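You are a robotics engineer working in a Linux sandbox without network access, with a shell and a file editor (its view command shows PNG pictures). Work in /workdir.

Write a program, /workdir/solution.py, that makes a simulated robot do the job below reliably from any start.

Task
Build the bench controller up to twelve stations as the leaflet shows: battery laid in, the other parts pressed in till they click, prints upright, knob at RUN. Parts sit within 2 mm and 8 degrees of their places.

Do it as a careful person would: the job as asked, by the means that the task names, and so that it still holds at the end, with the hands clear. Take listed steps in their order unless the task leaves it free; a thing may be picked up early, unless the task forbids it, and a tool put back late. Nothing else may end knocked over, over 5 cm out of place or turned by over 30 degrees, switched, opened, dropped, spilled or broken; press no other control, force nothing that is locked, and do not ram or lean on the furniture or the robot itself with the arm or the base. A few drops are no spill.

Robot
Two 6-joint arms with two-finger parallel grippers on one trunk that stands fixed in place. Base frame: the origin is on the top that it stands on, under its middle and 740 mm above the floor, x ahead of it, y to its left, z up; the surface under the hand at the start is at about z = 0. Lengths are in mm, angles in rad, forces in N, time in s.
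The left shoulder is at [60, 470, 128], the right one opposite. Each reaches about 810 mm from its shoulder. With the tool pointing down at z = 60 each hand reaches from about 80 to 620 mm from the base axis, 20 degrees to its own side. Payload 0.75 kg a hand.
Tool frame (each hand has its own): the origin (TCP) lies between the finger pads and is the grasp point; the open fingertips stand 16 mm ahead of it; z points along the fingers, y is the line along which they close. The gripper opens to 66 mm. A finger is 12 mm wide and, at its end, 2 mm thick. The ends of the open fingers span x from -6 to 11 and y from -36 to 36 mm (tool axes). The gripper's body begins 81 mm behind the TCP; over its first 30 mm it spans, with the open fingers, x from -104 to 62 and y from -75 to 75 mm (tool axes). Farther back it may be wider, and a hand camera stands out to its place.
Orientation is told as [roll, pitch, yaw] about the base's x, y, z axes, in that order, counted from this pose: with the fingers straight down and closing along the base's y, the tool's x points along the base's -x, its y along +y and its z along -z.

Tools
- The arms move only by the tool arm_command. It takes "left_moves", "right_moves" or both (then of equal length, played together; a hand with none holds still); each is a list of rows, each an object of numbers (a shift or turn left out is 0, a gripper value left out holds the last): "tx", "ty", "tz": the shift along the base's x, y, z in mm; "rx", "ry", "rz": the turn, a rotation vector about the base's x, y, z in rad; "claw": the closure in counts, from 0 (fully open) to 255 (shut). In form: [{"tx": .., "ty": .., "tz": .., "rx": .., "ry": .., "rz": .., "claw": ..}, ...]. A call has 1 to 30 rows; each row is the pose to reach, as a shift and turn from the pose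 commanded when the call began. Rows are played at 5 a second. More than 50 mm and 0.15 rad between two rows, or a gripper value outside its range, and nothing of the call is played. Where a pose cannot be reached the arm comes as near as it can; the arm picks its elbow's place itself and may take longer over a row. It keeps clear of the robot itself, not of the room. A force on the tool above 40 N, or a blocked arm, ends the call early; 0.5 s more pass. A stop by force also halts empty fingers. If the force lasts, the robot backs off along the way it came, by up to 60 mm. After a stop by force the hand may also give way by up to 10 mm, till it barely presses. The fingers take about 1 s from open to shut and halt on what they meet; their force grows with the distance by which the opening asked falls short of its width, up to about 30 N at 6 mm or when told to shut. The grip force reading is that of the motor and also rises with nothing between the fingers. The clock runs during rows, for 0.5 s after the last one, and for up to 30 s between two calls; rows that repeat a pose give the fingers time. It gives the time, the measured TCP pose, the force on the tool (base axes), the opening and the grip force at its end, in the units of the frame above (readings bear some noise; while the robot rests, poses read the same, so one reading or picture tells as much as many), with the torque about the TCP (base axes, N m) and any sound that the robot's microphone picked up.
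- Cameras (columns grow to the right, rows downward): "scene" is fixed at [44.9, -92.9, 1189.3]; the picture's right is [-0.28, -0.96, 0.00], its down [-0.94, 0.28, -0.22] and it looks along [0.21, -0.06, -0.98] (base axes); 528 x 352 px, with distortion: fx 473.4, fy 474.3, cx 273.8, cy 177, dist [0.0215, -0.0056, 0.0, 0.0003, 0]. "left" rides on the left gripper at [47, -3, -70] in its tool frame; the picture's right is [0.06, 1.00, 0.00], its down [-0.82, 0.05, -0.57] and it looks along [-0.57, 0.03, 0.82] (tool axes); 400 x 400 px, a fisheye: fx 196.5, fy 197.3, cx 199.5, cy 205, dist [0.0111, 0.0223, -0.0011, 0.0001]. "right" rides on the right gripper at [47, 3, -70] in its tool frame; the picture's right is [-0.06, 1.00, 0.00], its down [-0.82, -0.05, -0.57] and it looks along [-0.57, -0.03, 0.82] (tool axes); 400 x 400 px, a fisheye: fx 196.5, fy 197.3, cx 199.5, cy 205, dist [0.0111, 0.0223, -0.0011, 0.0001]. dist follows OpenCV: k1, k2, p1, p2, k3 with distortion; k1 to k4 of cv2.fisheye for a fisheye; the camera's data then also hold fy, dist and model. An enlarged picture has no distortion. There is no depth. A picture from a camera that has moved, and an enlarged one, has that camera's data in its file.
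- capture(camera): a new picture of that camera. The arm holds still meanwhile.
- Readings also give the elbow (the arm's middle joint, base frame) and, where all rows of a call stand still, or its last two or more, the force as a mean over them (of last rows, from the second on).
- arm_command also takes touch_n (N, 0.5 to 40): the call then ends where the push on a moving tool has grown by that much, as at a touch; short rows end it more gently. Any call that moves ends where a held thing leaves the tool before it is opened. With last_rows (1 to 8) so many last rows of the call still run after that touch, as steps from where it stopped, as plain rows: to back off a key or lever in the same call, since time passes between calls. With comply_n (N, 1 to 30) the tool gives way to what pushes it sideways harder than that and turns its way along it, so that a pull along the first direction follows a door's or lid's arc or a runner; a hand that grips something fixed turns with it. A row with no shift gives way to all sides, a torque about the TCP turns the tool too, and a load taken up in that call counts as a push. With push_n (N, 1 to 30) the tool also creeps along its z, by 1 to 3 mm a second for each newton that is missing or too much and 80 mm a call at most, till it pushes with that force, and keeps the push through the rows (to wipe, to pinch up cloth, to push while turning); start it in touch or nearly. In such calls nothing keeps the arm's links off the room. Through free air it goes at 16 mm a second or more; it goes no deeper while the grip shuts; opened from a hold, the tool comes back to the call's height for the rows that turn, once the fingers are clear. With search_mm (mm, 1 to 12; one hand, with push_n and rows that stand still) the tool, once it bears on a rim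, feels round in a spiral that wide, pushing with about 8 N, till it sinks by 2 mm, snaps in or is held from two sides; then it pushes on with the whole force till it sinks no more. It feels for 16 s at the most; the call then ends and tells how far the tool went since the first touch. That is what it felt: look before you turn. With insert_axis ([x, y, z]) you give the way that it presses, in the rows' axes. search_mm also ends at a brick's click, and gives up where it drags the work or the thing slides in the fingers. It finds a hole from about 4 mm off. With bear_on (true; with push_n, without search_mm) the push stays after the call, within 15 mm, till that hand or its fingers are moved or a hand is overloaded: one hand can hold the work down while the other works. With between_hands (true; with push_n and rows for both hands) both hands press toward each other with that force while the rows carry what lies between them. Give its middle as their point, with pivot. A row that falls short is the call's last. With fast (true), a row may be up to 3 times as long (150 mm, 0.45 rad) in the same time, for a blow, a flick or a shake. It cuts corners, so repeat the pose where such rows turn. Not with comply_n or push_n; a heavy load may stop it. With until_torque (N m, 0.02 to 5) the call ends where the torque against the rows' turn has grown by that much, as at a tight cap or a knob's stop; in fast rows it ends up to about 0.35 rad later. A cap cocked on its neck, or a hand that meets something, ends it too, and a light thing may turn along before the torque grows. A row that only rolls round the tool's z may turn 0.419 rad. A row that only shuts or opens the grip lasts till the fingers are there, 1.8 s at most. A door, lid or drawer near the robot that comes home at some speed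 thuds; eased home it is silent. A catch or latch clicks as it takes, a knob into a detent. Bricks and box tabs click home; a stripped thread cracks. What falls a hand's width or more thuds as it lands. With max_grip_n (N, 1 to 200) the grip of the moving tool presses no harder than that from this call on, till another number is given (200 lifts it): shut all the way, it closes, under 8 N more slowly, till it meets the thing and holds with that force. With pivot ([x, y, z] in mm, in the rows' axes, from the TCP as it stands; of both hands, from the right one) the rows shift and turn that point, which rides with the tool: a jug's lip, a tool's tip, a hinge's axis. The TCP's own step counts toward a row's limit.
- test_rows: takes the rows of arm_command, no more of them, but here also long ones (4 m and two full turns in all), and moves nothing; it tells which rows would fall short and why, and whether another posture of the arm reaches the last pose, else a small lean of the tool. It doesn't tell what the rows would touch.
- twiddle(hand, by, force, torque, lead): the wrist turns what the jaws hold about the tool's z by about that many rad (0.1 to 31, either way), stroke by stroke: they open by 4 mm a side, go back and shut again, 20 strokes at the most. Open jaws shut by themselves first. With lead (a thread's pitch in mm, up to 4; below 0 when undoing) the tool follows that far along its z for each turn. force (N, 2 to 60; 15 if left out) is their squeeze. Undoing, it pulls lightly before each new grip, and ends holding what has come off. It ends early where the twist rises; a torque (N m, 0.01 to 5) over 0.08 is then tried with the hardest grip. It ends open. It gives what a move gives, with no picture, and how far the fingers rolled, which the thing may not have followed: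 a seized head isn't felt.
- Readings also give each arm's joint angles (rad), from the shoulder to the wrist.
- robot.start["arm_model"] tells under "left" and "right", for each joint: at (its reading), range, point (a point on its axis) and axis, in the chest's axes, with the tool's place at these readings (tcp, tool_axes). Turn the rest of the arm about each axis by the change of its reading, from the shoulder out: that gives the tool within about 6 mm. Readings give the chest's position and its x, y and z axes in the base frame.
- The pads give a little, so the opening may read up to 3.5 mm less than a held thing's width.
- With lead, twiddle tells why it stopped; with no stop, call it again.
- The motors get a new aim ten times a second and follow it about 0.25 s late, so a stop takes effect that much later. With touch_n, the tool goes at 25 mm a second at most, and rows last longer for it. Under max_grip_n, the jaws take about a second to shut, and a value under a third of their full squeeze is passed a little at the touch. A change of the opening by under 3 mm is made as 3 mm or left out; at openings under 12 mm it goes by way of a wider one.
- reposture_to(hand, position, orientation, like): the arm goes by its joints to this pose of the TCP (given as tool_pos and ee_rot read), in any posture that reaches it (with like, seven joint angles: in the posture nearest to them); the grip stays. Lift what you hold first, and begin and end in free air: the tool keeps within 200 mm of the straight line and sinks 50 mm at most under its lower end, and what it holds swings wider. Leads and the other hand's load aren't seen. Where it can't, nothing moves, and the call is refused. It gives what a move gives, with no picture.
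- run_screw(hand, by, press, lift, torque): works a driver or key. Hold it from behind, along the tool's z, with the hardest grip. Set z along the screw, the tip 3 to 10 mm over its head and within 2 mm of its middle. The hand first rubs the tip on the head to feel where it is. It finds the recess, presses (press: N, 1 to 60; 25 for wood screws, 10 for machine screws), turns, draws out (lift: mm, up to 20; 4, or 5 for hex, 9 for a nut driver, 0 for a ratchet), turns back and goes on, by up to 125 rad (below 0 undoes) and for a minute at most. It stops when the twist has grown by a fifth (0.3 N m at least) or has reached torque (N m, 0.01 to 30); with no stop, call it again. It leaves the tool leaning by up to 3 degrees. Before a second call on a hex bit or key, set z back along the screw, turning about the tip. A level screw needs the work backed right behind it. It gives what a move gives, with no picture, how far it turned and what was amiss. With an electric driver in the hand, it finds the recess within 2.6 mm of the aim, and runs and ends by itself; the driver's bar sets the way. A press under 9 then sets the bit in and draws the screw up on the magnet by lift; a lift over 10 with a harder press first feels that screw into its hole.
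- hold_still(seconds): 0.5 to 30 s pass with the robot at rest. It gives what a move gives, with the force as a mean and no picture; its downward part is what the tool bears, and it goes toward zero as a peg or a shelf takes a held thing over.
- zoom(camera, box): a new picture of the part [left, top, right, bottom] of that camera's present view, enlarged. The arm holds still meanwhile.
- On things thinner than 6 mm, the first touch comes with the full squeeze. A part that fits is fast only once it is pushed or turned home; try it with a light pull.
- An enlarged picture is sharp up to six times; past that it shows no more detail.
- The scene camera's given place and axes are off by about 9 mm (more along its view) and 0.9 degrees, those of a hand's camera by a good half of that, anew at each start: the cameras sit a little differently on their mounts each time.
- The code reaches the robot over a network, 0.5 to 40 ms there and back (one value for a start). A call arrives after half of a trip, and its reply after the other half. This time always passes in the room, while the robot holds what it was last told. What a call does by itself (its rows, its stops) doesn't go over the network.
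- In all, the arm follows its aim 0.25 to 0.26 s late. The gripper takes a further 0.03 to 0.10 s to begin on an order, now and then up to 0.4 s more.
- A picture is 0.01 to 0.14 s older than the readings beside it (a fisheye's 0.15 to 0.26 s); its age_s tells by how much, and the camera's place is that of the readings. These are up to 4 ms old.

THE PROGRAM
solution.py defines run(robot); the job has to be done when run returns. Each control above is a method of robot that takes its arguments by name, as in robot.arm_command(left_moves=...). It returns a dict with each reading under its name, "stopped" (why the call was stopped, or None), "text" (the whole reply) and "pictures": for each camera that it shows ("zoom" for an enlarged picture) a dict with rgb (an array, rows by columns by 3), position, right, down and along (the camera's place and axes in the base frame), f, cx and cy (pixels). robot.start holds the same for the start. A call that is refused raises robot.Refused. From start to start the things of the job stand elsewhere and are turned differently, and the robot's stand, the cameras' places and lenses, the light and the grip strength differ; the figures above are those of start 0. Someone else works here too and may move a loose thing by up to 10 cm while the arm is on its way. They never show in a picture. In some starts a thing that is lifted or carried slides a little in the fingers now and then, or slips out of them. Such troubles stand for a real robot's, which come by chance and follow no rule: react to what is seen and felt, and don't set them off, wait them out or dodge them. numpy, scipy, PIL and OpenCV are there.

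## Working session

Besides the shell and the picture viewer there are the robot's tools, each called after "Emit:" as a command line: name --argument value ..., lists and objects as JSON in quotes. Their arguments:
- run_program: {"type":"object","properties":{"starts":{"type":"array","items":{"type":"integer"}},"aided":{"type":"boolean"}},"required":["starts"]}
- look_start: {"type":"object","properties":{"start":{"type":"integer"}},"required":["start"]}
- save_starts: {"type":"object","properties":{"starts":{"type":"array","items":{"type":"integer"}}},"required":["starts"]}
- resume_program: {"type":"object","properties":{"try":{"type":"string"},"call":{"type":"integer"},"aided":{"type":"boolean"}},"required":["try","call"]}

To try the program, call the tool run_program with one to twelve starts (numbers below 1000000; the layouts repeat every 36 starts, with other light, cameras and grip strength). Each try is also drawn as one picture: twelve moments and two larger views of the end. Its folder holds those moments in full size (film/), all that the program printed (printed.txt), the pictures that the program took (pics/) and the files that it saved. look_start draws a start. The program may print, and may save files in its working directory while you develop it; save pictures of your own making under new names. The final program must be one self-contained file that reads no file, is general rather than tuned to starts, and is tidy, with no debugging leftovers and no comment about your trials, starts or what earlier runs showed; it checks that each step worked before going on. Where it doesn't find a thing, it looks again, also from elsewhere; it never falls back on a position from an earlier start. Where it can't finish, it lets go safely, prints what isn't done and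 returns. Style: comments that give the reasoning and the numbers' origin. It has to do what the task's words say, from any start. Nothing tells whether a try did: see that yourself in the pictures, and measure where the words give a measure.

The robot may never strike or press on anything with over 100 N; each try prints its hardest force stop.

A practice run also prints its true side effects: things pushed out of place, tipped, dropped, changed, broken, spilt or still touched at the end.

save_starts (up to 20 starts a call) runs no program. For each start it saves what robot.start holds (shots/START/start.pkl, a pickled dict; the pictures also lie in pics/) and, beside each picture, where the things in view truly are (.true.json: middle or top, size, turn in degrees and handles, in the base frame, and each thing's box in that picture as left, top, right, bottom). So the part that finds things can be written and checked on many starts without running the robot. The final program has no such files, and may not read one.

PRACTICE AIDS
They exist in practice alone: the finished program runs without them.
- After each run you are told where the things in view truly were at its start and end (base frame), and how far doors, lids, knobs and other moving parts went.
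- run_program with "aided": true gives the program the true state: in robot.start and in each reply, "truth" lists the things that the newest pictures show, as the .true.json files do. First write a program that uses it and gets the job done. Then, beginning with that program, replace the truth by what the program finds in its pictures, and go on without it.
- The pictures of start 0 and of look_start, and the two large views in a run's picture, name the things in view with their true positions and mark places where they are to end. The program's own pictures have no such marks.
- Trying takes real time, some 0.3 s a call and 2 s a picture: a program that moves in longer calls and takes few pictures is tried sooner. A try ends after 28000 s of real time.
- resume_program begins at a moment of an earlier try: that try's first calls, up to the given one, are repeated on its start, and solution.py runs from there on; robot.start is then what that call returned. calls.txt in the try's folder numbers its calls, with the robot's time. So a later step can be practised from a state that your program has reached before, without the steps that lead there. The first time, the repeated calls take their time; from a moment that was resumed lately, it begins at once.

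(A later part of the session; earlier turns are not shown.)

```bash
cd /workdir && cat src/60_bench.py src/70_plan.py
```

```text
# ---------------------------------------------------------------------------------------------
# Getting about. One arm works at a time, while the other is parked.
# ---------------------------------------------------------------------------------------------

# Places of the housing to look at, from how far, and with what lean of the tool in degrees.
CALIBRATION_VIEWS = [(0, 0, 220, 0), (0, 0, 150, 25), (-60, -60, 100, 0), (40, 40, 110, 35),
                     (60, -60, 100, 20), (-80, 40, 120, 40), (0, -40, 90, 0), (0, 0, 130, 30)]


def effort(a, b):
    """Roughly the seconds that a move between two sets of joint values takes."""
    return np.linalg.norm((a - b) * [2.2, 2.2, 2, 1.4, 1.4, 1.4])


def leaning(lean, spacing):
    """The tool's axes at a lean, for all bearings and rolls so many degrees apart."""
    return [turn(turn(EZ * bearing * DEG) @ EX * lean * DEG) @ turn(EZ * roll * DEG) @ DOWN
            for bearing in range(0, 360 if lean else 1, spacing) for roll in range(0, 360, spacing)]


class Bench:
    """The two arms, what is known of the things around them, and moving and looking among these."""

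    def __init__(self, robot):
        self.robot = robot
        self.arms = [Arm(robot, 'left'), Arm(robot, 'right')]
        self.calibration, self.parts = None, []
        self.shunned = []  # places where a part could not be put down
        self.leaflet = pose(EY * 190, turn(EX * LEAFLET_SLOPE))  # taken as close till it is seen

    @property
    def housing(self):
        return self.calibration.housing

    def is_over_housing(self, point):
        return (2 * np.abs(apply(inv(self.housing), point)[:2]) < HOUSING_SIZE).all()

    def room(self, without=None, hollow=False):
        boxes = fixture_boxes([apply(arm.stand, arm.shoulder) for arm in self.arms])
        if self.calibration:
            boxes += housing_boxes(self.housing, self.leaflet, hollow)
        return Room(boxes + [box(place, solid.corners) for solid, place in self.part_solids(without)])

    def part_solids(self, without=None):
        return [(solid, part.T) for part in self.parts if part is not without for solid in part.kind.shape.solids]

    def blockers(self, arm, picture, point, radius, without=None):
        """What hides some of the ball around a point in the arm's picture."""
        solids = arm.fingers() + self.part_solids(without) + [(solid, self.housing) for solid in HOUSING.screens]
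        return [(solid, place) for solid, place in solids
                if solid.hides(apply(inv(place), [point]), apply(inv(place), picture.camera[:3, 3]), radius)[0]]

    @staticmethod
    def leeway(arm, q, room, hand):
        """How far the hand (points in the gripper's frame) and the forearm are from anything."""
        points, (_, joints, _) = apply(arm.gripper(q), hand), arm.links(q)
        forearm = room.distances(np.linspace(joints[2], joints[3], 8)).min() - 35
        return min(room.clearance(points), points[:, 2].min(), forearm)

    def route(self, arm, goal, room, hand):
        """The lowest of some ways to the goal that is clear; None if none is."""
        def ways():
            yield []
            for a, b in sorted(itertools.product((20, 70, 120, 180), repeat=2), key=sum):
                yield [arm.lifted(start, a), arm.lifted(goal, b)]
            for a, b in itertools.product((120, 30), repeat=2):
                yield [arm.lifted(start, a), *[np.r_[q[0], PARKED[1:5], q[5]] for q in (start, goal)],
                       arm.lifted(goal, b)]

        def is_clear(q, margin):
            tips = arm.gripper(q)[:3, 3]  # the given ends may be nearer to things than the margin
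            return self.leeway(arm, q, room, hand) > min(
                margin, *[free - 3 + margin * np.linalg.norm((tips - end)[:2]) / 150 for end, free in ends])

        start = arm.q
        ends = [(arm.gripper(q)[:3, 3], self.leeway(arm, q, room, hand)) for q in (start, goal)]
        for margin in (22, 11):  # the arm cuts corners by up to a centimetre
            for way in ways():
                stops = [start, *way, goal]
                if all(is_clear(q, margin) for a, b in zip(stops, stops[1:]) for q in arm.between(a, b, 25)):
                    return stops[1:]
        return None

    def travel(self, arm, goal, opening=FULL_OPENING, retries=2):
        """Goes to these joint readings with what it holds, or else with the fingers so far open."""
        for other in self.arms:
            if other is not arm and not other.is_parked():
                self.park(other)
        room, hand = self.room(arm.part), [BODY_POINTS]
        if arm.part:
            hand.append(apply(inv(arm.grasp), arm.part.hull))
        # Beside a wall there is no room to open the fingers, so that waits till the hand has arrived.
        keep = arm.part or (opening > arm.opening and self.leeway(arm, arm.q, room, finger_points(opening)) < 5)
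        way = self.route(arm, goal, room, np.vstack([*hand, finger_points(arm.opening if keep else opening)]))
        if way is None:
            arm.awkward.append(goal)
            raise Setback(f'no clear way for the {arm.side} arm')
        try:
            arm.move(way, opening=None if keep else opening)
        except Setback:
            # A long move can stray by the few mm that are left to full stretch; the rest is then shorter.
            if arm.reply['stopped'] or 'stretched' not in arm.reply['text'] or not retries:
                raise
            self.travel(arm, goal, opening, retries - 1)
        if keep and not arm.part:
            arm.set_fingers(opening)

    def hover(self, arm, q, height, opening=FULL_OPENING):
        """Travels to that height over the fingertips' place at q."""
        known = len(arm.awkward)
        arm.awkward.append(q)  # till the hand has got there
        self.travel(arm, arm.lifted(q, height), opening)
        del arm.awkward[known:]

    def park(self, arm):
        goal = np.r_[PARKED[:5], np.clip(arm.q[5], -1.5, 1.5)]
        way = self.route(arm, goal, self.room(), np.vstack([BODY_POINTS, finger_points(arm.opening)]))
        arm.move(way or [arm.lifted(arm.q, 120), np.r_[arm.q[0], goal[1:]], goal])

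    def viewpoints(self, arm, point, distance, leans, without=None):
        """Joint readings at which the tool points at a place from that far and the camera sees it."""
        room, options = self.room(without), []
        hand = np.vstack([BODY_POINTS, finger_points(FULL_OPENING)])
        for lean in leans:
            for R in leaning(lean, 45):
                q = arm.solve(pose(point - R[:, 2] * distance, R))
                if q is not None:
                    options.append((effort(arm.q, q) + 0.02 * abs(lean - leans[0]) + 2 * arm.reluctance(q), q))
        for _, q in sorted(options, key=lambda option: option[0]):
            eye = arm.camera(q)[:3, 3]
            if (self.leeway(arm, q, room, hand) > 25
                    and not room.hides([point + unit(eye - point) * 22], eye, grow=6)[0]):
                yield q

    def overlook(self, arm, point, distance, places):
        """Goes to the viewpoint for a point from which most of these places show; False if none."""
        room = self.room()
        options = list(itertools.islice(self.viewpoints(arm, point, distance, (0, 20, 35, 50)), 30))
        if options:
            self.travel(arm, max(options, key=lambda q: math.sqrt(arm.sees(q, places, room, 14).sum())
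                                 - 0.5 * effort(arm.q, q)))
        return bool(options)

    def first_sight(self):
        """The housing's rough pose by the scene camera or, if an arm hides it there, by a hand's."""
        data = self.robot.capture(camera='scene')['pictures']['scene']
        fit = find_housing(Picture(data, stated_camera(data)))
        for height, arm in itertools.product((260, 200), self.arms):
            if fit.support < 0.33:  # a wrong fit finds a fifth of the edges at most
                across = turn(EX * -arm.sign * 30 * DEG) @ turn(EZ * -arm.sign * 90 * DEG) @ DOWN
                self.travel(arm, arm.reach(pose((330, 0.7 * height * arm.sign, height), across)))
                fit = find_housing(arm.look_wide(), arm.fingers())
                note('lookout', arm, fit.edges and fit.edges.picture, fit)
        if fit.support < 0.33:
            raise Setback('the housing was not found')
        return fit.T

    def sight_housing(self, arm, point, radius, reach):
        """Looks at the housing around a point and adds that to the calibration, if it shows well."""
        picture, blockers = arm.look(point, radius), arm.fingers()
        hold, scale = stiffness([20] * 3 + [0.1] * 3), picture.scale_at(point)
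        rough = fit_edges(picture, HOUSING_OUTLINE, self.housing, hold, reach * scale, blockers)
        fit = fit_edges(picture, HOUSING, rough.T, hold, 2.5 * scale, blockers)
        if fit.support < 0.6:
            fit = fit_edges(picture, HOUSING, find_housing(picture, blockers).T, hold, 3, blockers)
        note('housing', arm, picture, fit)
        if fit.support < 0.6 or fit.count < 120:
            return False
        self.calibration.add(arm, picture, fit)
        return True

    def sight_fingers(self, arm):
        picture = arm.zoom((100, 130, 300, 330))
        picture.camera = arm.mount
        arm.bench_colour = np.percentile(picture.rgb.reshape(-1, 3), 75, axis=0)
        fit = find_fingers(picture, arm.opening)
        note('fingers', arm, picture, fit)
        if fit.support > 0.8:
            self.calibration.add(arm, picture, fit, of_fingers=True)
        return fit.support > 0.8

    def calibrate_arm(self, arm):
        found = 0
        for x, roll in itertools.product((330, 430), (0, 1, 2, -1, -2)):  # till bare bench is behind them
            if found < 2:
                self.travel(arm, arm.reach(pose((x, 470 * arm.sign, 110), turn(EZ * roll) @ DOWN)))
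                found += self.sight_fingers(arm)
        postures = []
        for x, y, distance, lean in CALIBRATION_VIEWS * 2:
            point = apply(self.housing, (x, y, RIM_Z))
            options = list(itertools.islice(self.viewpoints(arm, point, distance, (lean, lean + 20)), 40))
            if options:  # the more the postures differ, the better the joints' errors are told apart
                self.travel(arm, max(options, key=lambda q: min([np.linalg.norm(q - p) for p in postures], default=0)
                                     - 0.2 * effort(arm.q, q)))
                if self.sight_housing(arm, point, 0.56 * (distance + 90), reach=30 if len(postures) < 2 else 8):
                    postures.append(arm.q)
            if len(postures) == len(CALIBRATION_VIEWS):
                break
        if len(postures) < 3:
            raise Setback(f'the {arm.side} camera does not show the housing well enough')

    def get_ready(self):
        """Calibrates both arms on the housing and finds the leaflet."""
        # The hand that is further over on its own side goes first, out of the other's way.
        for arm in sorted(self.arms, key=lambda arm: -arm.sign * arm.gripper()[1, 3]):
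            self.park(arm)
        self.calibration, views = Calibration(self.arms, self.first_sight()), []
        for arm in self.arms:
            self.calibrate_arm(arm)
            before_leaflet = apply(self.housing, box_points((-240, 170, 60), (240, 200, 100), 20))
            self.overlook(arm, before_leaflet.mean(0), 240, before_leaflet)
            views.append((arm.look_wide(), arm.fingers()))
            note('leaflet', arm, views[-1][0])
        self.leaflet = find_leaflet(views, self.housing)


# ---------------------------------------------------------------------------------------------
# Planning. A part that lies on its side, or beyond the reach of the arm that can fit it, is put
# down on a free spot and gripped anew. The cheapest chain of such carries is searched for.
# ---------------------------------------------------------------------------------------------

HANDY = 370  # how far from its shoulder's axis an arm can lean its hand all ways
HOVER = 50  # the height from which a hand comes straight down on a part or a socket


class Grasp:
    """A way to hold a part: T is the gripper's pose in the part's frame, and width what it grips.

    The pads give by 3.5 mm, so as a rule the fingers may shut 4 mm further than that.
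    """

    def __init__(self, T, width, cost, narrowest=None):
        self.T, self.width, self.cost, self.narrowest = T, width, cost, narrowest or width - 4


def spare_grips(kind):
    """Grips all over a part's body, for getting it out of a tight place."""
    middle, size = kind.body_middle, kind.body_size
    return [(middle + size * shares, axis, size @ axis, 0.5 + 6 * np.linalg.norm(shares))
            for axis in (EX, EY, EZ) for shares in itertools.product((-0.3, 0, 0.3), repeat=3)
            if 10 < size @ axis < 50 and axis @ shares == 0]


def grasps(kind, grips):
    """Each grip from all round.

    With 28 steps a part is stood up by leaning the hand 4/7 of a quarter turn toward its camera
    and then 3/7 toward its bulky side, which both just clear the bench.
    """
    for (point, axis, width, cost), sign, k in itertools.product(grips, (1, -1), range(28)):
        top = EZ - axis * axis[2]
        z = turn(axis * k * 2 * math.pi / 28) @ (-EZ if top.any() else EX)
        # A leaning fingertip dips by its corner, so it is set that much higher.
        T = pose(point + top * 2.5 * math.hypot(*z[:2]), np.c_[np.cross(sign * axis, z), sign * axis, z])
        fingers = apply(T, finger_points(width + 0.5))
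        if not any(solid.contains(fingers).any() for solid in kind.shape.solids):
            yield Grasp(T, width, cost)


def rough_grasps(part):
    """Grasps across a part's middle and ends from any side, 7 mm under the top of its body.

    As the fingers shut, the part turns square to them or is held by its edges, which will do for
    getting it into the open. The steps are fine since the hand may have just a few degrees of play.
    """
    middle, size = part.kind.body_middle, part.kind.body_size
    height = apply(part.T, middle)[2] + max(np.abs(part.T[2, :3]) @ size / 2 - 7, 0)
    strip = level(np.mgrid[-5:6:5, -40:41].reshape(2, -1).T, 0)  # what the shutting fingertips sweep
    for share, bearing in itertools.product((-0.25, 0, 0.25), range(0, 360, 6)):
        x, y, _ = apply(part.T, middle + share * size * np.eye(3)[size.argmax()])
        T = inv(part.T) @ pose((x, y, height), turn(EZ * bearing * DEG) @ DOWN)
        met = strip[np.any([solid.contains(apply(T, strip)) for solid in part.kind.shape.solids], 0), 1]
        width = 2 * np.abs(met).max(initial=0) + 1
        if not 10 < width < 54 or abs(met.min() + met.max()) > 2:  # pinched at a corner, it would shoot out
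            continue
        cost = 2 + 4 * abs(share) + 15 * (1 - np.abs(T[:3, 1]).max())
        for skew, lean in itertools.product(np.arange(-24, 25, 4) * DEG, np.arange(-48, 49, 4) * DEG):
            uneven = abs(skew) * width  # how much higher one fingertip is than the other
            if uneven < 9:
                yield Grasp(T @ pose(EZ * uneven / 4, turn(EX * skew) @ turn(EY * lean)), width, cost, narrowest=4)


class Carry:
    """One arm takes a part and lets it go at the target pose; `fits` if that is in its socket."""

    def __init__(self, part, arm, grasp, target, fits):
        self.part, self.arm, self.grasp, self.target, self.fits = part, arm, grasp, target, fits


class Planner:
    """Plans for one part, with all else standing as it does now."""

    REGRIP_COST = 3.0

    def __init__(self, bench, part):
        grips = part.kind.grips + (spare_grips(part.kind) if part.astray else [])
        self.bench, self.part, self.holds = bench, part, list(itertools.product(bench.arms, grasps(part.kind, grips)))
        self.room, self.inside = bench.room(part), bench.room(part, hollow=True)

    def opening(self, grasp, T, fitting=False):
        """A cost for how tight it is around the fingers at pose T, and how far they should open."""
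        options = []
        for spare in (8, 5) if fitting else (18, 12, 7, 3):
            opening = np.clip(grasp.width + spare, 15, FULL_OPENING)  # under 12 mm they go by way of a wider one
            closing = np.linspace(-EY, EY, 23) * opening / 2  # no thin wall may come between the fingers
            fingers = apply(T @ grasp.T, np.vstack([finger_points(opening), closing + 5 * EX, closing - 5 * EX]))
            free = min((self.inside if T[2, 3] > 45 else self.room).clearance(fingers), fingers[:, 2].min())
            options.append((0.6 * max(4 - free, 0) + 60 / spare ** 2 if free > 0 else math.inf, opening))
            if free > 4:
                break
        return min(options)

    def rate(self, arm, grasp, T, fitting=False):
        """The cost of holding the part so at pose T; infinite if that can't be done."""
        G = T @ grasp.T
        tilt = math.acos(np.clip(-G[2, 2], -1, 1))
        q = arm.solve(G) if tilt < (45 if fitting else 60) * DEG else None
        if q is None or arm.solve(raised(G, 25 if fitting else 8)) is None:
            return math.inf
        body = min(self.bench.leeway(arm, q, self.room, BODY_POINTS),
                   self.room.clearance(apply(raised(G, HOVER), BODY_POINTS)))
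        if body < 4:
            return math.inf
        # A nearly stretched elbow or a nearly straight wrist makes the arm clumsy.
        return (grasp.cost + arm.reluctance(q) + (9 if fitting else 1) * tilt ** 2 + 10 * G[2, 1] ** 2
                + 0.1 * max(22 - body, 0) + (10 if fitting else 4) * max(0.8 - q[2], 0) + 6 * max(0.55 - q[4], 0)
                + 20 * max(0.1 - min(*(q - JOINTS_LOW), *(JOINTS_HIGH - q)), 0)
                + self.opening(grasp, T, fitting)[0])

    def costs(self, poses, fitting=False):
        """The cost of each hold (columns) at each pose (rows)."""
        return np.reshape([self.rate(*hold, T, fitting) for T in poses for hold in self.holds],
                          (len(poses), len(self.holds)))

    def free_spots(self, shared):
        """Roomy places on the bench: two that are handy for each arm, and so many that both reach."""
        cells = level(np.mgrid[70:581:15, -690:691:15].reshape(2, -1).T, 12)
        free = self.room.distances(cells).min(0) - self.part.kind.shape.radius
        for spot in self.bench.shunned:
            free = np.minimum(free, np.linalg.norm(cells - spot, axis=1) - 60)
        usable = (free > 15) & (np.abs(apply(inv(self.bench.housing), cells)[:, 0]) < 560)
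        cells, spots = cells[usable] * [1, 1, 0], []
        appeal = np.minimum(free[usable], 70) - 0.02 * np.linalg.norm(cells - self.part.middle, axis=1)
        left, right = (np.linalg.norm((cells - arm.shoulder)[:, :2], axis=1) for arm in self.bench.arms)
        for count, drawback in ((shared, 0.5 * np.maximum(left, right)),
                                (2, 0.3 * np.abs(left - HANDY)), (2, 0.3 * np.abs(right - HANDY))):
            merit = appeal - drawback
            for _ in range(min(count, len(cells))):
                spots.append(cells[merit.argmax()])
                merit[np.linalg.norm(cells - spots[-1], axis=1) < 270 / count] = -math.inf
        return spots

    @staticmethod
    def stages(spots, rests):
        """The part's poses at these spots, lying these ways up, at every 30 degrees."""
        return [pose(spot, turn(EZ * yaw * DEG)) @ rest
                for spot in spots for rest in rests for yaw in range(0, 360, 30)]

    def cheapest(self, total, targets, seats=0):
        """The carry with the least total cost, or None; the first so many targets are in the socket.

        Holds that bring a hand too near its arm's foot are left for when there is no other.
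        """
        def is_clear(arm, grasp):
            return not arm.meets_itself(self.part.T @ grasp.T, self.opening(grasp, self.part.T)[1])

        least = total.min(0, initial=math.inf)
        order = np.argsort(least, kind='stable')[:np.isfinite(least).sum()]
        if not len(order):
            return None
        hold = next((hold for hold in order if is_clear(*self.holds[hold])), order[0])
        target = total[:, hold].argmin()
        trace('plan cost %.1f of %.1f' % (least[hold], total.min()), list(order).index(hold))
        return Carry(self.part, *self.holds[hold], targets[target], fits=target < seats)

    def plan(self, socket):
        """The first carry on the cheapest way into the socket; None if there is no way."""
        kind, seat = self.part.kind, self.bench.housing @ socket.place
        seats = [seat @ pose(R=turn(EZ * yaw * DEG)) for yaw in range(0, 360 if kind.is_round else 1, 30)]
        take, fit = self.costs([self.part.T]), self.costs(seats, fitting=True)
        if math.isinf(take.min()):
            return None
        spots, targets, put = self.free_spots(shared=5), seats, self.costs([])
        # More stopovers are weighed only while the best way so far is a poor one. A round part
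        # would roll off if it were laid on its side.
        for rests, good_enough in (([], 5), (kind.rests[:1], 25), ([] if kind.is_round else kind.rests[1:], 0)):
            stages = self.stages(spots, rests)
            targets, put, onward = targets + stages, np.vstack([put, self.costs(stages)]), fit
            for _ in range(3):
                from_stage = (put + onward.min(0)).min(1, keepdims=True)
                onward = np.vstack([fit, put + self.REGRIP_COST + from_stage])
            if (take + onward).min() < good_enough:
                break
        return self.cheapest(take + onward, targets, len(seats))

    def set_aside(self):
        """A carry to any free spot, best with the part upright; None if there is none."""
        take, rests = self.costs([self.part.T])[0], self.part.kind.rests
        if math.isinf(take.min()):  # in a rough grasp it is put down the same way up
            self.holds = list(itertools.product(self.bench.arms, rough_grasps(self.part)))
            take, rests = self.costs([self.part.T])[0], [max(rests, key=lambda T: T[2, :3] @ self.part.T[2, :3])]
        best = np.argsort(take)[:min(np.isfinite(take).sum(), 40)]
        self.holds = [self.holds[i] for i in best]
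        stages = self.stages(self.free_spots(shared=2), rests)
        lying = np.reshape([T[2, 2] < 0.9 for T in stages], (-1, 1))
        return self.cheapest(take[best] + self.costs(stages) + self.REGRIP_COST * lying, stages)

    def way_out(self):
        """A function that tells for places how far (mm) the part has to slide to lie handy and in the open."""
        cells = level(np.mgrid[0:700:10, -800:800:10].reshape(2, -1).T, 12)
        free, radius = self.room.distances(cells).min(0), self.part.kind.shape.radius
        reach = np.min([np.linalg.norm((cells - arm.shoulder)[:, :2], axis=1) for arm in self.bench.arms], 0)
        field = np.where((free > radius + 15) & (np.abs(reach - HANDY) < 190), 0, 1e4).reshape(70, 160)
        toll = np.interp(free / radius, [0.2, 0.5, 1], [200, 15, 10]).reshape(70, 160)  # narrows count longer
        for _ in range(60):
            field = np.minimum(field, ndimage.minimum_filter(field, 3) + toll)
        return lambda places: ndimage.map_coordinates(field, (places[:, :2] / 10 + [0, 80]).T, order=1, mode='nearest')

    def shove(self):
        """A push with shut fingertips that gets the part out of a tight place.

        It returns an arm and its joint readings at every 10 mm of the push, or None.
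        """
        bench, middle, hull = self.bench, self.part.middle * [1, 1, 0], apply(self.part.T, self.part.hull)
        hand, crowded, way_out = np.vstack([BODY_POINTS, finger_points(0)]), bench.room(), self.way_out()
        attitudes = [(lean, R) for lean in (0, 15, 25, 32, 40, 48) for R in leaning(lean, 15)]
        best_merit, best, tightest = -math.inf, None, min(self.room.clearance(hull), 4) - 1
        for angle in range(0, 360, 15):
            way = bench.housing[:3, :3] @ turn(EZ * angle * DEG) @ EX
            shifts = itertools.takewhile(lambda shift: self.room.clearance(hull + shift) > tightest,
                                         np.outer(range(0, 81, 10), way))
            gains = way_out(middle[None]) - way_out(middle + list(shifts))
            if max(gains) < 12:
                continue
            # The fingers come down 18 mm behind the part, so their first 10 mm move nothing.
            behind, gains = middle + way * (((hull - middle) @ way).min() - 18) + EZ * 12, [0, *gains]
            for arm, (lean, R), aside in itertools.product(bench.arms, attitudes, (0, -9, 9)):
                path, free, start = [], 12, behind + np.array([-way[1], way[0], 0]) * aside
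                for k, gain in enumerate(gains):
                    q = arm.solve(pose(start + way * 10 * k, R))
                    free = 0 if q is None else min(free, bench.leeway(arm, q, self.room if k else crowded, hand))
                    ease = 4 * free - 0.4 * lean - 3 * abs(aside)  # pushed off its middle, it mostly turns
                    if free < 2 or max(gains) + ease < best_merit:
                        break
                    path = [*path, q]
                    merit = gain + ease - 10 * arm.reluctance(path[0])
                    if gain > 12 and merit > best_merit:
                        best_merit, best = merit, (arm, path)
        return best
```

```bash
cd /workdir && cat src/75_slide.py src/80_build.py src/90_run.py
```

```text
# ---------------------------------------------------------------------------------------------
# Handling the parts.
# ---------------------------------------------------------------------------------------------

def silhouette(picture, solids):
    """The mask of (solid, pose) pairs in a picture."""
    mask = np.zeros(picture.rgb.shape[:2], np.uint8)
    for solid, place in solids:
        pixels = np.clip(picture.pixels(apply(place, solid.corners)), -9999, 9999)
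        cv2.fillConvexPoly(mask, cv2.convexHull(pixels.astype(np.int32)), 1)
    return mask


class SlideWatch:
    """Measures how a part sits in the fingers before it is lifted, and tells later if that has changed."""

    def __init__(self, arm):
        self.arm, self.shape = arm, arm.part.kind.shape
        self.middle = apply(inv(arm.grasp), self.shape.middle)
        picture = self.look()
        # It still stands flat, so only its place along the pads and a slight twist are in doubt.
        fit = max((self.fit(picture, [1, 0.4, 0.2, 0.001, 0.001, 0.02], reach, shift)
                   for reach, shift in ((2, 0), (2, 3), (2, -3), (5, 0))), key=lambda fit: fit.support)
        note('learn', arm, picture, fit, name=arm.part.kind.name, grasp=arm.grasp); trace('learn %.2f' % fit.support, unstep(inv(arm.gripper()) @ fit.T @ arm.grasp) / [1, 1, 1, DEG, DEG, DEG])
        if fit.support < 0.42:  # a right fit finds over half of the edges, a wrong one a third at most
            raise Setback(f'the {arm.part.kind.name} sits askew in the fingers')
        arm.grasp, self.support = inv(fit.T) @ arm.gripper(), fit.support
        body, rim = silhouette(picture, [(solid, fit.T) for solid in self.shape.solids]), np.ones((11, 11), np.uint8)
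        bare = cv2.erode(body, rim) > cv2.dilate(silhouette(picture, arm.fingers()), rim)
        self.marks = fine_detail(picture.rgb, 1.5) * bare

    def look(self):
        return self.arm.look(apply(self.arm.gripper(), self.middle), 1.1 * self.shape.radius + 10)

    def fit(self, picture, sigmas, reach, shift=0.0):
        G, T = self.arm.gripper(), self.arm.load_pose()
        along_pads = unit(np.cross(G[:3, 1], EZ))
        frame = pose(G[:3, 3], np.c_[along_pads, np.cross(EZ, along_pads), EZ])
        return fit_edges(picture, self.shape, pose(along_pads * shift) @ T, stiffness(sigmas, inv(frame) @ T),
                         reach * picture.scale_at(G[:3, 3]), self.arm.fingers())

    def has_slid(self):
        """Dark parts lose their edges over the housing and plain ones have few marks, so either will do."""
        picture = self.look()
        fit = self.fit(picture, [0.05, 0.05, 0.05, 0.001, 0.001, 0.002], 0.6)
        match = cv2.matchTemplate(np.pad(fine_detail(picture.rgb, 1.5), 24), self.marks, cv2.TM_CCORR)
        shift = np.linalg.norm(np.array(cv2.minMaxLoc(match)[3]) - 24) / picture.scale_at(self.arm.gripper()[:3, 3])
        note('held', self.arm, picture, fit, name=self.arm.part.kind.name, grasp=self.arm.grasp); trace('held %.2f shift %.2f' % (fit.support / max(self.support, .01), shift))
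        return fit.support < 0.68 * self.support and shift > 0.6  # the pads give by up to 0.5 mm


class Builder:
    SURE_LEAD = 45  # mm of edge; a wrong way of lying wins by less than half of that

    def __init__(self, bench):
        self.bench, self.scout, self.carry = bench, Scout(bench), None

    def undone(self):
        return [socket for socket in JOB if not any(part.socket is socket for part in self.bench.parts)]

    def build(self):
        """Fills the sockets in the leaflet's order. One takes three carries at most, so 30 tries are ample."""
        self.bench.get_ready()
        self.scout.survey(200, self.bench.arms[1].gripper()[:3, 3])
        tries = dict.fromkeys(JOB, 0)
        while self.undone() and max(tries.values()) < 30:
            socket = self.undone()[0]
            tries[socket] += 1
            try:
                self.free_hands()
                self.carry = carry = self.choose(socket)
                if carry is None:
                    continue
                trace('CARRY', socket.name, carry.arm.side, 'w', carry.grasp.width, carry.part.middle, '->', carry.target[:3, 3], 'tilts', [round(math.acos(-.99999 * (T @ carry.grasp.T)[2, 2]) / DEG) for T in (carry.part.T, carry.target)], 'lead %.0f' % carry.part.lead)
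                if self.approach(carry):
                    self.grip(carry)
                    if carry.fits:
                        self.fit(carry, socket)
                    else:
                        self.put_down(carry, carry.target)
            except Setback as setback:
                print(f'At the {socket.name}: {setback}.')
                trace('SETBACK', socket.name, setback)

    def choose(self, socket):
        """The next carry toward filling the socket; None if a part had to be pushed into reach first."""
        def loose():
            return [part for part in self.bench.parts if part.kind is socket.kind and not part.socket]

        for part in [part for part in self.bench.parts if part.astray]:
            self.bench.parts.remove(part)
            self.scout.search(part.kind, part.middle, 200, 170)  # a part that falls goes up to 10 cm further
        for distance in (150, 240):
            if not loose():  # it may have been taken for another part, so all are looked for afresh
                self.bench.parts = [part for part in self.bench.parts if part.socket]
                self.scout.search(socket.kind, np.zeros(3), math.inf, distance)
        for part in self.bench.parts:
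            carry = part.astray and Planner(self.bench, part).set_aside()
            if carry:
                return carry
        if not loose():
            raise Setback(f'no {socket.kind.name} was found')
        # Parts between the arms go first, as that is where parts are passed from one to the other.
        between = np.mean([arm.shoulder for arm in self.bench.arms], 0)
        parts = sorted((part for part in loose() if not part.astray), key=lambda part: math.dist(part.middle, between))
        for part in parts:
            carry = Planner(self.bench, part).plan(socket)
            if carry:
                return carry
        for part in parts:
            self.scout.examine(part)
            planner = Planner(self.bench, part)
            carry = planner.plan(socket) or planner.set_aside()
            for other in self.bench.parts:  # a neighbour may be in the way
                if other is not part and not other.socket and math.dist(other.middle, part.middle) < 110:
                    carry = carry or Planner(self.bench, other).set_aside()
            if carry:
                return carry
            push = planner.shove()
            if push:
                return self.shove(part, *push)
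        for arm in self.bench.arms:  # nothing else is left, so postures that have failed get another chance
            arm.awkward.clear()
        raise Setback(f'the {socket.kind.name} cannot be reached')

    def shove(self, part, arm, path):
        """Slides a part along the bench with shut fingertips, and looks where it has got to."""
        trace('SHOVE', arm.side, part.middle, arm.gripper(path[0])[:3, 3], arm.gripper(path[-1])[:3, 3], arm.gripper(path[0])[:3, 2])
        self.bench.hover(arm, path[0], HOVER, opening=0)
        arm.glide(path[0], (38, 26, 16, 8, 3, 0))
        arm.settle(arm.gripper(path[0]), (2, 2.5, 0.05), 2)
        moved = arm.gripper(path[-1])[:3, 3] - arm.gripper(path[2])[:3, 3]
        part.put(pose(moved) @ part.T, doubt=30)
        arm.move(path[1:])
        arm.glide(path[-2], (4, 10, 19, 31, 45))
        self.scout.examine(part)

    def in_sight(self, arm, part):
        """Whether most of a part is in the open as the arm's camera sees it."""
        points = apply(raised(part.T, 2), part.hull)
        return self.bench.room(part).hides(points, arm.camera()[:3, 3]).mean() < 0.4

    def approach(self, carry):
        """Goes over the part and looks at it; False if the carry has to be planned anew."""
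        arm, part, planned = carry.arm, carry.part, carry.part.T
        _, opening = Planner(self.bench, part).opening(carry.grasp, planned)
        self.bench.hover(arm, arm.reach(planned @ carry.grasp.T), HOVER, opening)
        if part.astray:  # it has just been measured from all round
            return True
        seen = self.scout.check(arm, part) if self.in_sight(arm, part) else len(part.views) > 1
        if not seen or (part.lead < self.SURE_LEAD and len(part.views) < 4):
            trace('second look', seen, part.lead)
            self.scout.examine(part)
            return False
        if not part.same(part.T, planned):
            trace('lies otherwise')
            return False
        if part.kind.is_round:
            part.T = part.T @ pose(R=turn(EZ * rotvec(inv(part.T) @ planned)[2]))
        return True

    def grip(self, carry):
        """Comes down on the part, with a last look on the way, and shuts the fingers on it."""
        arm, part, grasp, opening = carry.arm, carry.part, carry.grasp, carry.arm.opening
        arm.glide(arm.reach(part.T @ grasp.T), (38, 28, 20), slant=0.7)
        if self.in_sight(arm, part):
            radius = part.kind.shape.radius
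            picture = arm.look(part.middle, radius + 12)
            fit = fit_lying(picture, part.kind, part.T, self.bench.blockers(arm, picture, part.middle, radius, part))
            note('pre', arm, picture, fit); trace('pre %.2f' % fit.support, gap(part.T, fit.T) / [1, 1, 1, DEG, DEG, DEG], 'miss', gap(part.T @ grasp.T, arm.gripper())[:3], opening)
            if fit.support < 0.3:
                raise Setback(f'the {part.kind.name} has moved')
            part.T = fit.T
        part.put(part.T)
        q = arm.reach(part.T @ grasp.T)
        if opening - grasp.width < 10:
            arm.settle(arm.gripper(arm.lifted(q, 15, slant=0.7)), (1.2, 4, 0.03), 3)
        arm.glide(q, (14, 9, 4, 0), slant=0.7)
        arm.settle(part.T @ grasp.T, (1.5, 1.2, 0.03), 3)
        # Shutting centres the part between the fingers, and leaves the rest of the miss as it is.
        miss = unstep(inv(part.T @ grasp.T) @ arm.gripper()) * [1, 0, 1, 0, 1, 0]
        if np.linalg.norm(miss[:3]) > 5:
            arm.awkward.append(q)
            raise Setback(f'the fingers did not get round the {part.kind.name}')
        arm.set_fingers(0)
        trace('shut', arm.opening, arm.reply[arm.side + '_gripper_force'], miss[:3])
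        if not grasp.narrowest < arm.opening < grasp.width + (2 if carry.fits else 6):
            arm.awkward.append(q)
            self.let_go(arm, opening)
            raise Setback(f'the fingers did not shut squarely on the {part.kind.name}')
        arm.part, arm.grasp = part, grasp.T @ step(miss)

    def put_down(self, carry, target):
        """Sets the held part on the bench and looks how it has come to lie."""
        arm, part, G = carry.arm, carry.part, target @ carry.grasp.T
        self.lift_clear(arm)
        self.bench.hover(arm, arm.reach(G), 40)
        self.bench.shunned.append(G[:3, 3])  # till it has proved to be free
        arm.glide(arm.reach(G), (28, 18, 11, 6, 3, 0))
        if arm.push() < 8:
            arm.settle(G, (10, 2.5, 0.1), 1)
        trace('put', gap(G, arm.gripper()) / [1, 1, 1, DEG, DEG, DEG], arm.push())
        # A part that has slid in the fingers touches up to 11 mm early.
        if (arm.gripper() - G)[2, 3] > 11 and not part.astray:
            raise Setback('something lies where the part was to go')
        self.bench.shunned.pop()
        part.put(target)
        part.astray = False
        self.let_go(arm, Planner(self.bench, part).opening(carry.grasp, target)[1])
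        if not self.scout.check(arm, part):
            self.scout.examine(part)

    def lift_clear(self, arm):
        if self.bench.leeway(arm, arm.q, self.bench.room(), finger_points(arm.opening)) < 20:
            arm.rise()

    @staticmethod
    def let_go(arm, opening):
        arm.part = None
        arm.set_fingers(opening)
        arm.rise()

    def sight_socket(self, arm, socket):
        """The housing's pose as this camera sees it now, which takes out what the calibration left."""
        bench, point = self.bench, apply(self.bench.housing, socket.place[:3, 3])
        picture = arm.look(point, 72)
        blockers = arm.fingers() + [(solid, arm.load_pose() if part is arm.part else part.T)
                                    for part in bench.parts if part.socket or part is arm.part
                                    for solid in part.kind.shape.solids]
        hold = stiffness([0.4, 0.4, 0.2, 0.002, 0.002, 0.002], inv(socket.place))
        fit = fit_edges(picture, HOUSING, bench.housing, hold, 2 * picture.scale_at(point), blockers,
                        [part.socket.name for part in bench.parts if part.socket])
        note('socket', arm, picture, fit); trace('socket %.2f' % fit.support, fit.count, unstep(inv(bench.housing @ socket.place) @ fit.T @ socket.place) / [1, 1, 1, DEG, DEG, DEG])
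        return fit.T if fit.support > 0.45 and fit.count > 60 else bench.housing

    def fit(self, carry, socket):
        """Sets the held part into its socket and presses it home."""
        arm, part, place = carry.arm, carry.part, inv(self.bench.housing) @ carry.target
        watch = SlideWatch(arm)
        arm.rise()
        self.bench.hover(arm, arm.reach(carry.target @ arm.grasp), HOVER)
        for _ in range(3):
            arm.straight(raised(carry.target @ arm.grasp, socket.depth + 16), stride=10)
            if watch.has_slid():
                raise Setback(f'the {part.kind.name} has slid in the fingers')
            seat = self.sight_socket(arm, socket) @ place
            # The sockets' lead-in takes up 2 mm, so 0.8 mm and as much again at the part's ends will do.
            above = raised(seat @ arm.grasp, socket.depth + 4.5)
            arm.straight(above, stride=5)
            arm.settle(above, (0.8, 3, min(0.03, 1.1 / part.kind.shape.radius)))
            trace('near', unstep(inv(seat) @ arm.load_pose()) / [1, 1, 1, DEG, DEG, DEG])
            arm.sounds = ''
            if self.press(arm, socket, seat @ arm.grasp):
                break
        else:
            arm.awkward.append(arm.q)
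            raise Setback(f'the {part.kind.name} did not go in')
        part.put(seat)
        arm.awkward.append(arm.q)  # till the fit has proved good
        try:
            self.let_go(arm, Planner(self.bench, part).opening(carry.grasp, seat, fitting=True)[1])
            if socket.snaps and not arm.has_clicked():
                self.poke(carry, socket)
        finally:
            part.astray = not arm.has_clicked()
            part.socket = None if part.astray else socket
        if not socket.snaps and self.lies_home(part):
            part.astray, part.socket = False, socket
        trace('DONE', socket.name, arm.sounds, part.astray)
        if part.astray:
            raise Setback(f'the {part.kind.name} is not home')
        arm.awkward.pop()

    @staticmethod
    def press(arm, socket, home):
        """Goes down to the gripper pose `home` and pushes harder step by step till there is a click.

        It returns whether the part is in its socket. A part waits about 1 mm short of home for its
        click; the height tells of that only under a light push, before the fingers may have slid.
        """
        q = arm.reach(home)
        arm.straight(home, stride=3, trust=0)
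        lead = arm.aim - q  # an aim that is this far ahead of the joints pushes with nothing
        for _ in range(2):
            if (arm.gripper() - home)[2, 3] > 2.5 and arm.push() < 4:  # far out, friction holds it in the air
                arm.aim = arm.aim + 0.6 * (arm.q - q)
                arm.move([q], trust=0)
                trace('down', gap(home, arm.gripper()) / [1, 1, 1, DEG, DEG, DEG], arm.reply[arm.side + '_contact_force'])
        rest = arm.aim
        for force in range(6, 49, 6):
            trace('press', force - 6, gap(home, arm.gripper()) / [1, 1, 1, DEG, DEG, DEG], arm.reply[arm.side + '_contact_force'])
            miss = gap(home, arm.gripper())
            if force <= 24:
                height = miss[2]
            is_home = arm.has_clicked() if socket.snaps else height < 1.2
            on_rim = (force >= 18 and height > socket.depth - 1.3) or math.hypot(*miss[:2]) > 3.5
            # Push fits take up to 25 N, and the robot stops at 40 N.
            if is_home or on_rim or arm.push() > (31 if socket.snaps else 18):
                break
            if not arm.lean(rest, force, wiggle=bool(force >= 12 and 1.7 < miss[2] < socket.depth - 1)):
                break
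        arm.lean(arm.q + lead, 2)  # rising before the fingers open would pull the part out again
        return arm.has_clicked() or (height < 2.5 and not on_rim)

    def poke(self, carry, socket):
        """Presses on a part's top with shut fingers, for a fit that is tighter than the grip is firm."""
        arm, part = carry.arm, carry.part
        top = part.T @ carry.grasp.T
        top[2, 3] += apply(part.T, part.kind.shape.corners)[:, 2].max() - apply(top, finger_points(0))[:, 2].min()
        arm.set_fingers(0)
        for _ in range(2):
            if not arm.has_clicked():
                arm.straight(raised(top, 7), stride=8)
                arm.settle(raised(top, 7), (1, 3, 0.03))
                self.press(arm, socket, top)
                arm.rise()
                trace('POKED', arm.sounds)

    def lies_home(self, part):
        """Whether a part that gives no click is seen within 2 mm and 6 degrees of its place."""
        views = self.scout.ring(part.middle, part.kind.shape.radius + 30, count=3, without=part)
        shape, hold = part.kind.shape, stiffness([2, 2, 2, 0.1, 0.1, 0.1])
        fits = fit_views(views, shape, part.T, hold, 3 * views[0][0].scale_at(part.middle))
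        miss = unstep(pose(-shape.middle) @ inv(part.T) @ fits[0].T @ pose(shape.middle))
        trace('lies', miss / [1, 1, 1, DEG, DEG, DEG], [(round(float(fit.support), 2), bool(shows(fit, part.kind))) for fit in fits]); [note('lies', None, fit.edges.picture, fit) for fit in fits if fit.edges]
        return (any(shows(fit, part.kind) for fit in fits)
                and np.linalg.norm(miss[:3]) < 2 and np.linalg.norm(miss[3:]) < 6 * DEG)

    def free_hands(self):
        """After a setback: lifts the hands clear, and puts what one holds back on the bench."""
        for arm in self.bench.arms:
            self.lift_clear(arm)
            part = arm.part
            if part:
                arm.rest(1)  # empty fingers have shut by then
                if arm.opening < max(self.carry.grasp.narrowest - 10, 2):
                    part.put(arm.load_pose())
                    part.astray, arm.part = True, None
                    raise Setback(f'the {part.kind.name} has slipped from the fingers')
                self.put_down(self.carry, self.carry.target if part.astray else part.T)

    def withdraw(self):
        """Leaves both hands empty and clear of the work."""
        for _ in range(3):
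            try:
                self.free_hands()
                for arm in self.bench.arms:
                    self.bench.park(arm)
                return
            except Setback as setback:
                print(f'While withdrawing: {setback}.')
        for arm in self.bench.arms:
            if arm.part:
                arm.set_fingers(FULL_OPENING)


def run(robot):
    builder = Builder(Bench(robot))
    try:
        builder.build()
    except Setback as setback:
        print(f'Cannot go on: {setback}.')
    finally:
        undone = ', '.join(socket.name for socket in builder.undone())
        print(f'Not done: {undone}.' if undone else 'All parts are fitted.')
        builder.withdraw()
```

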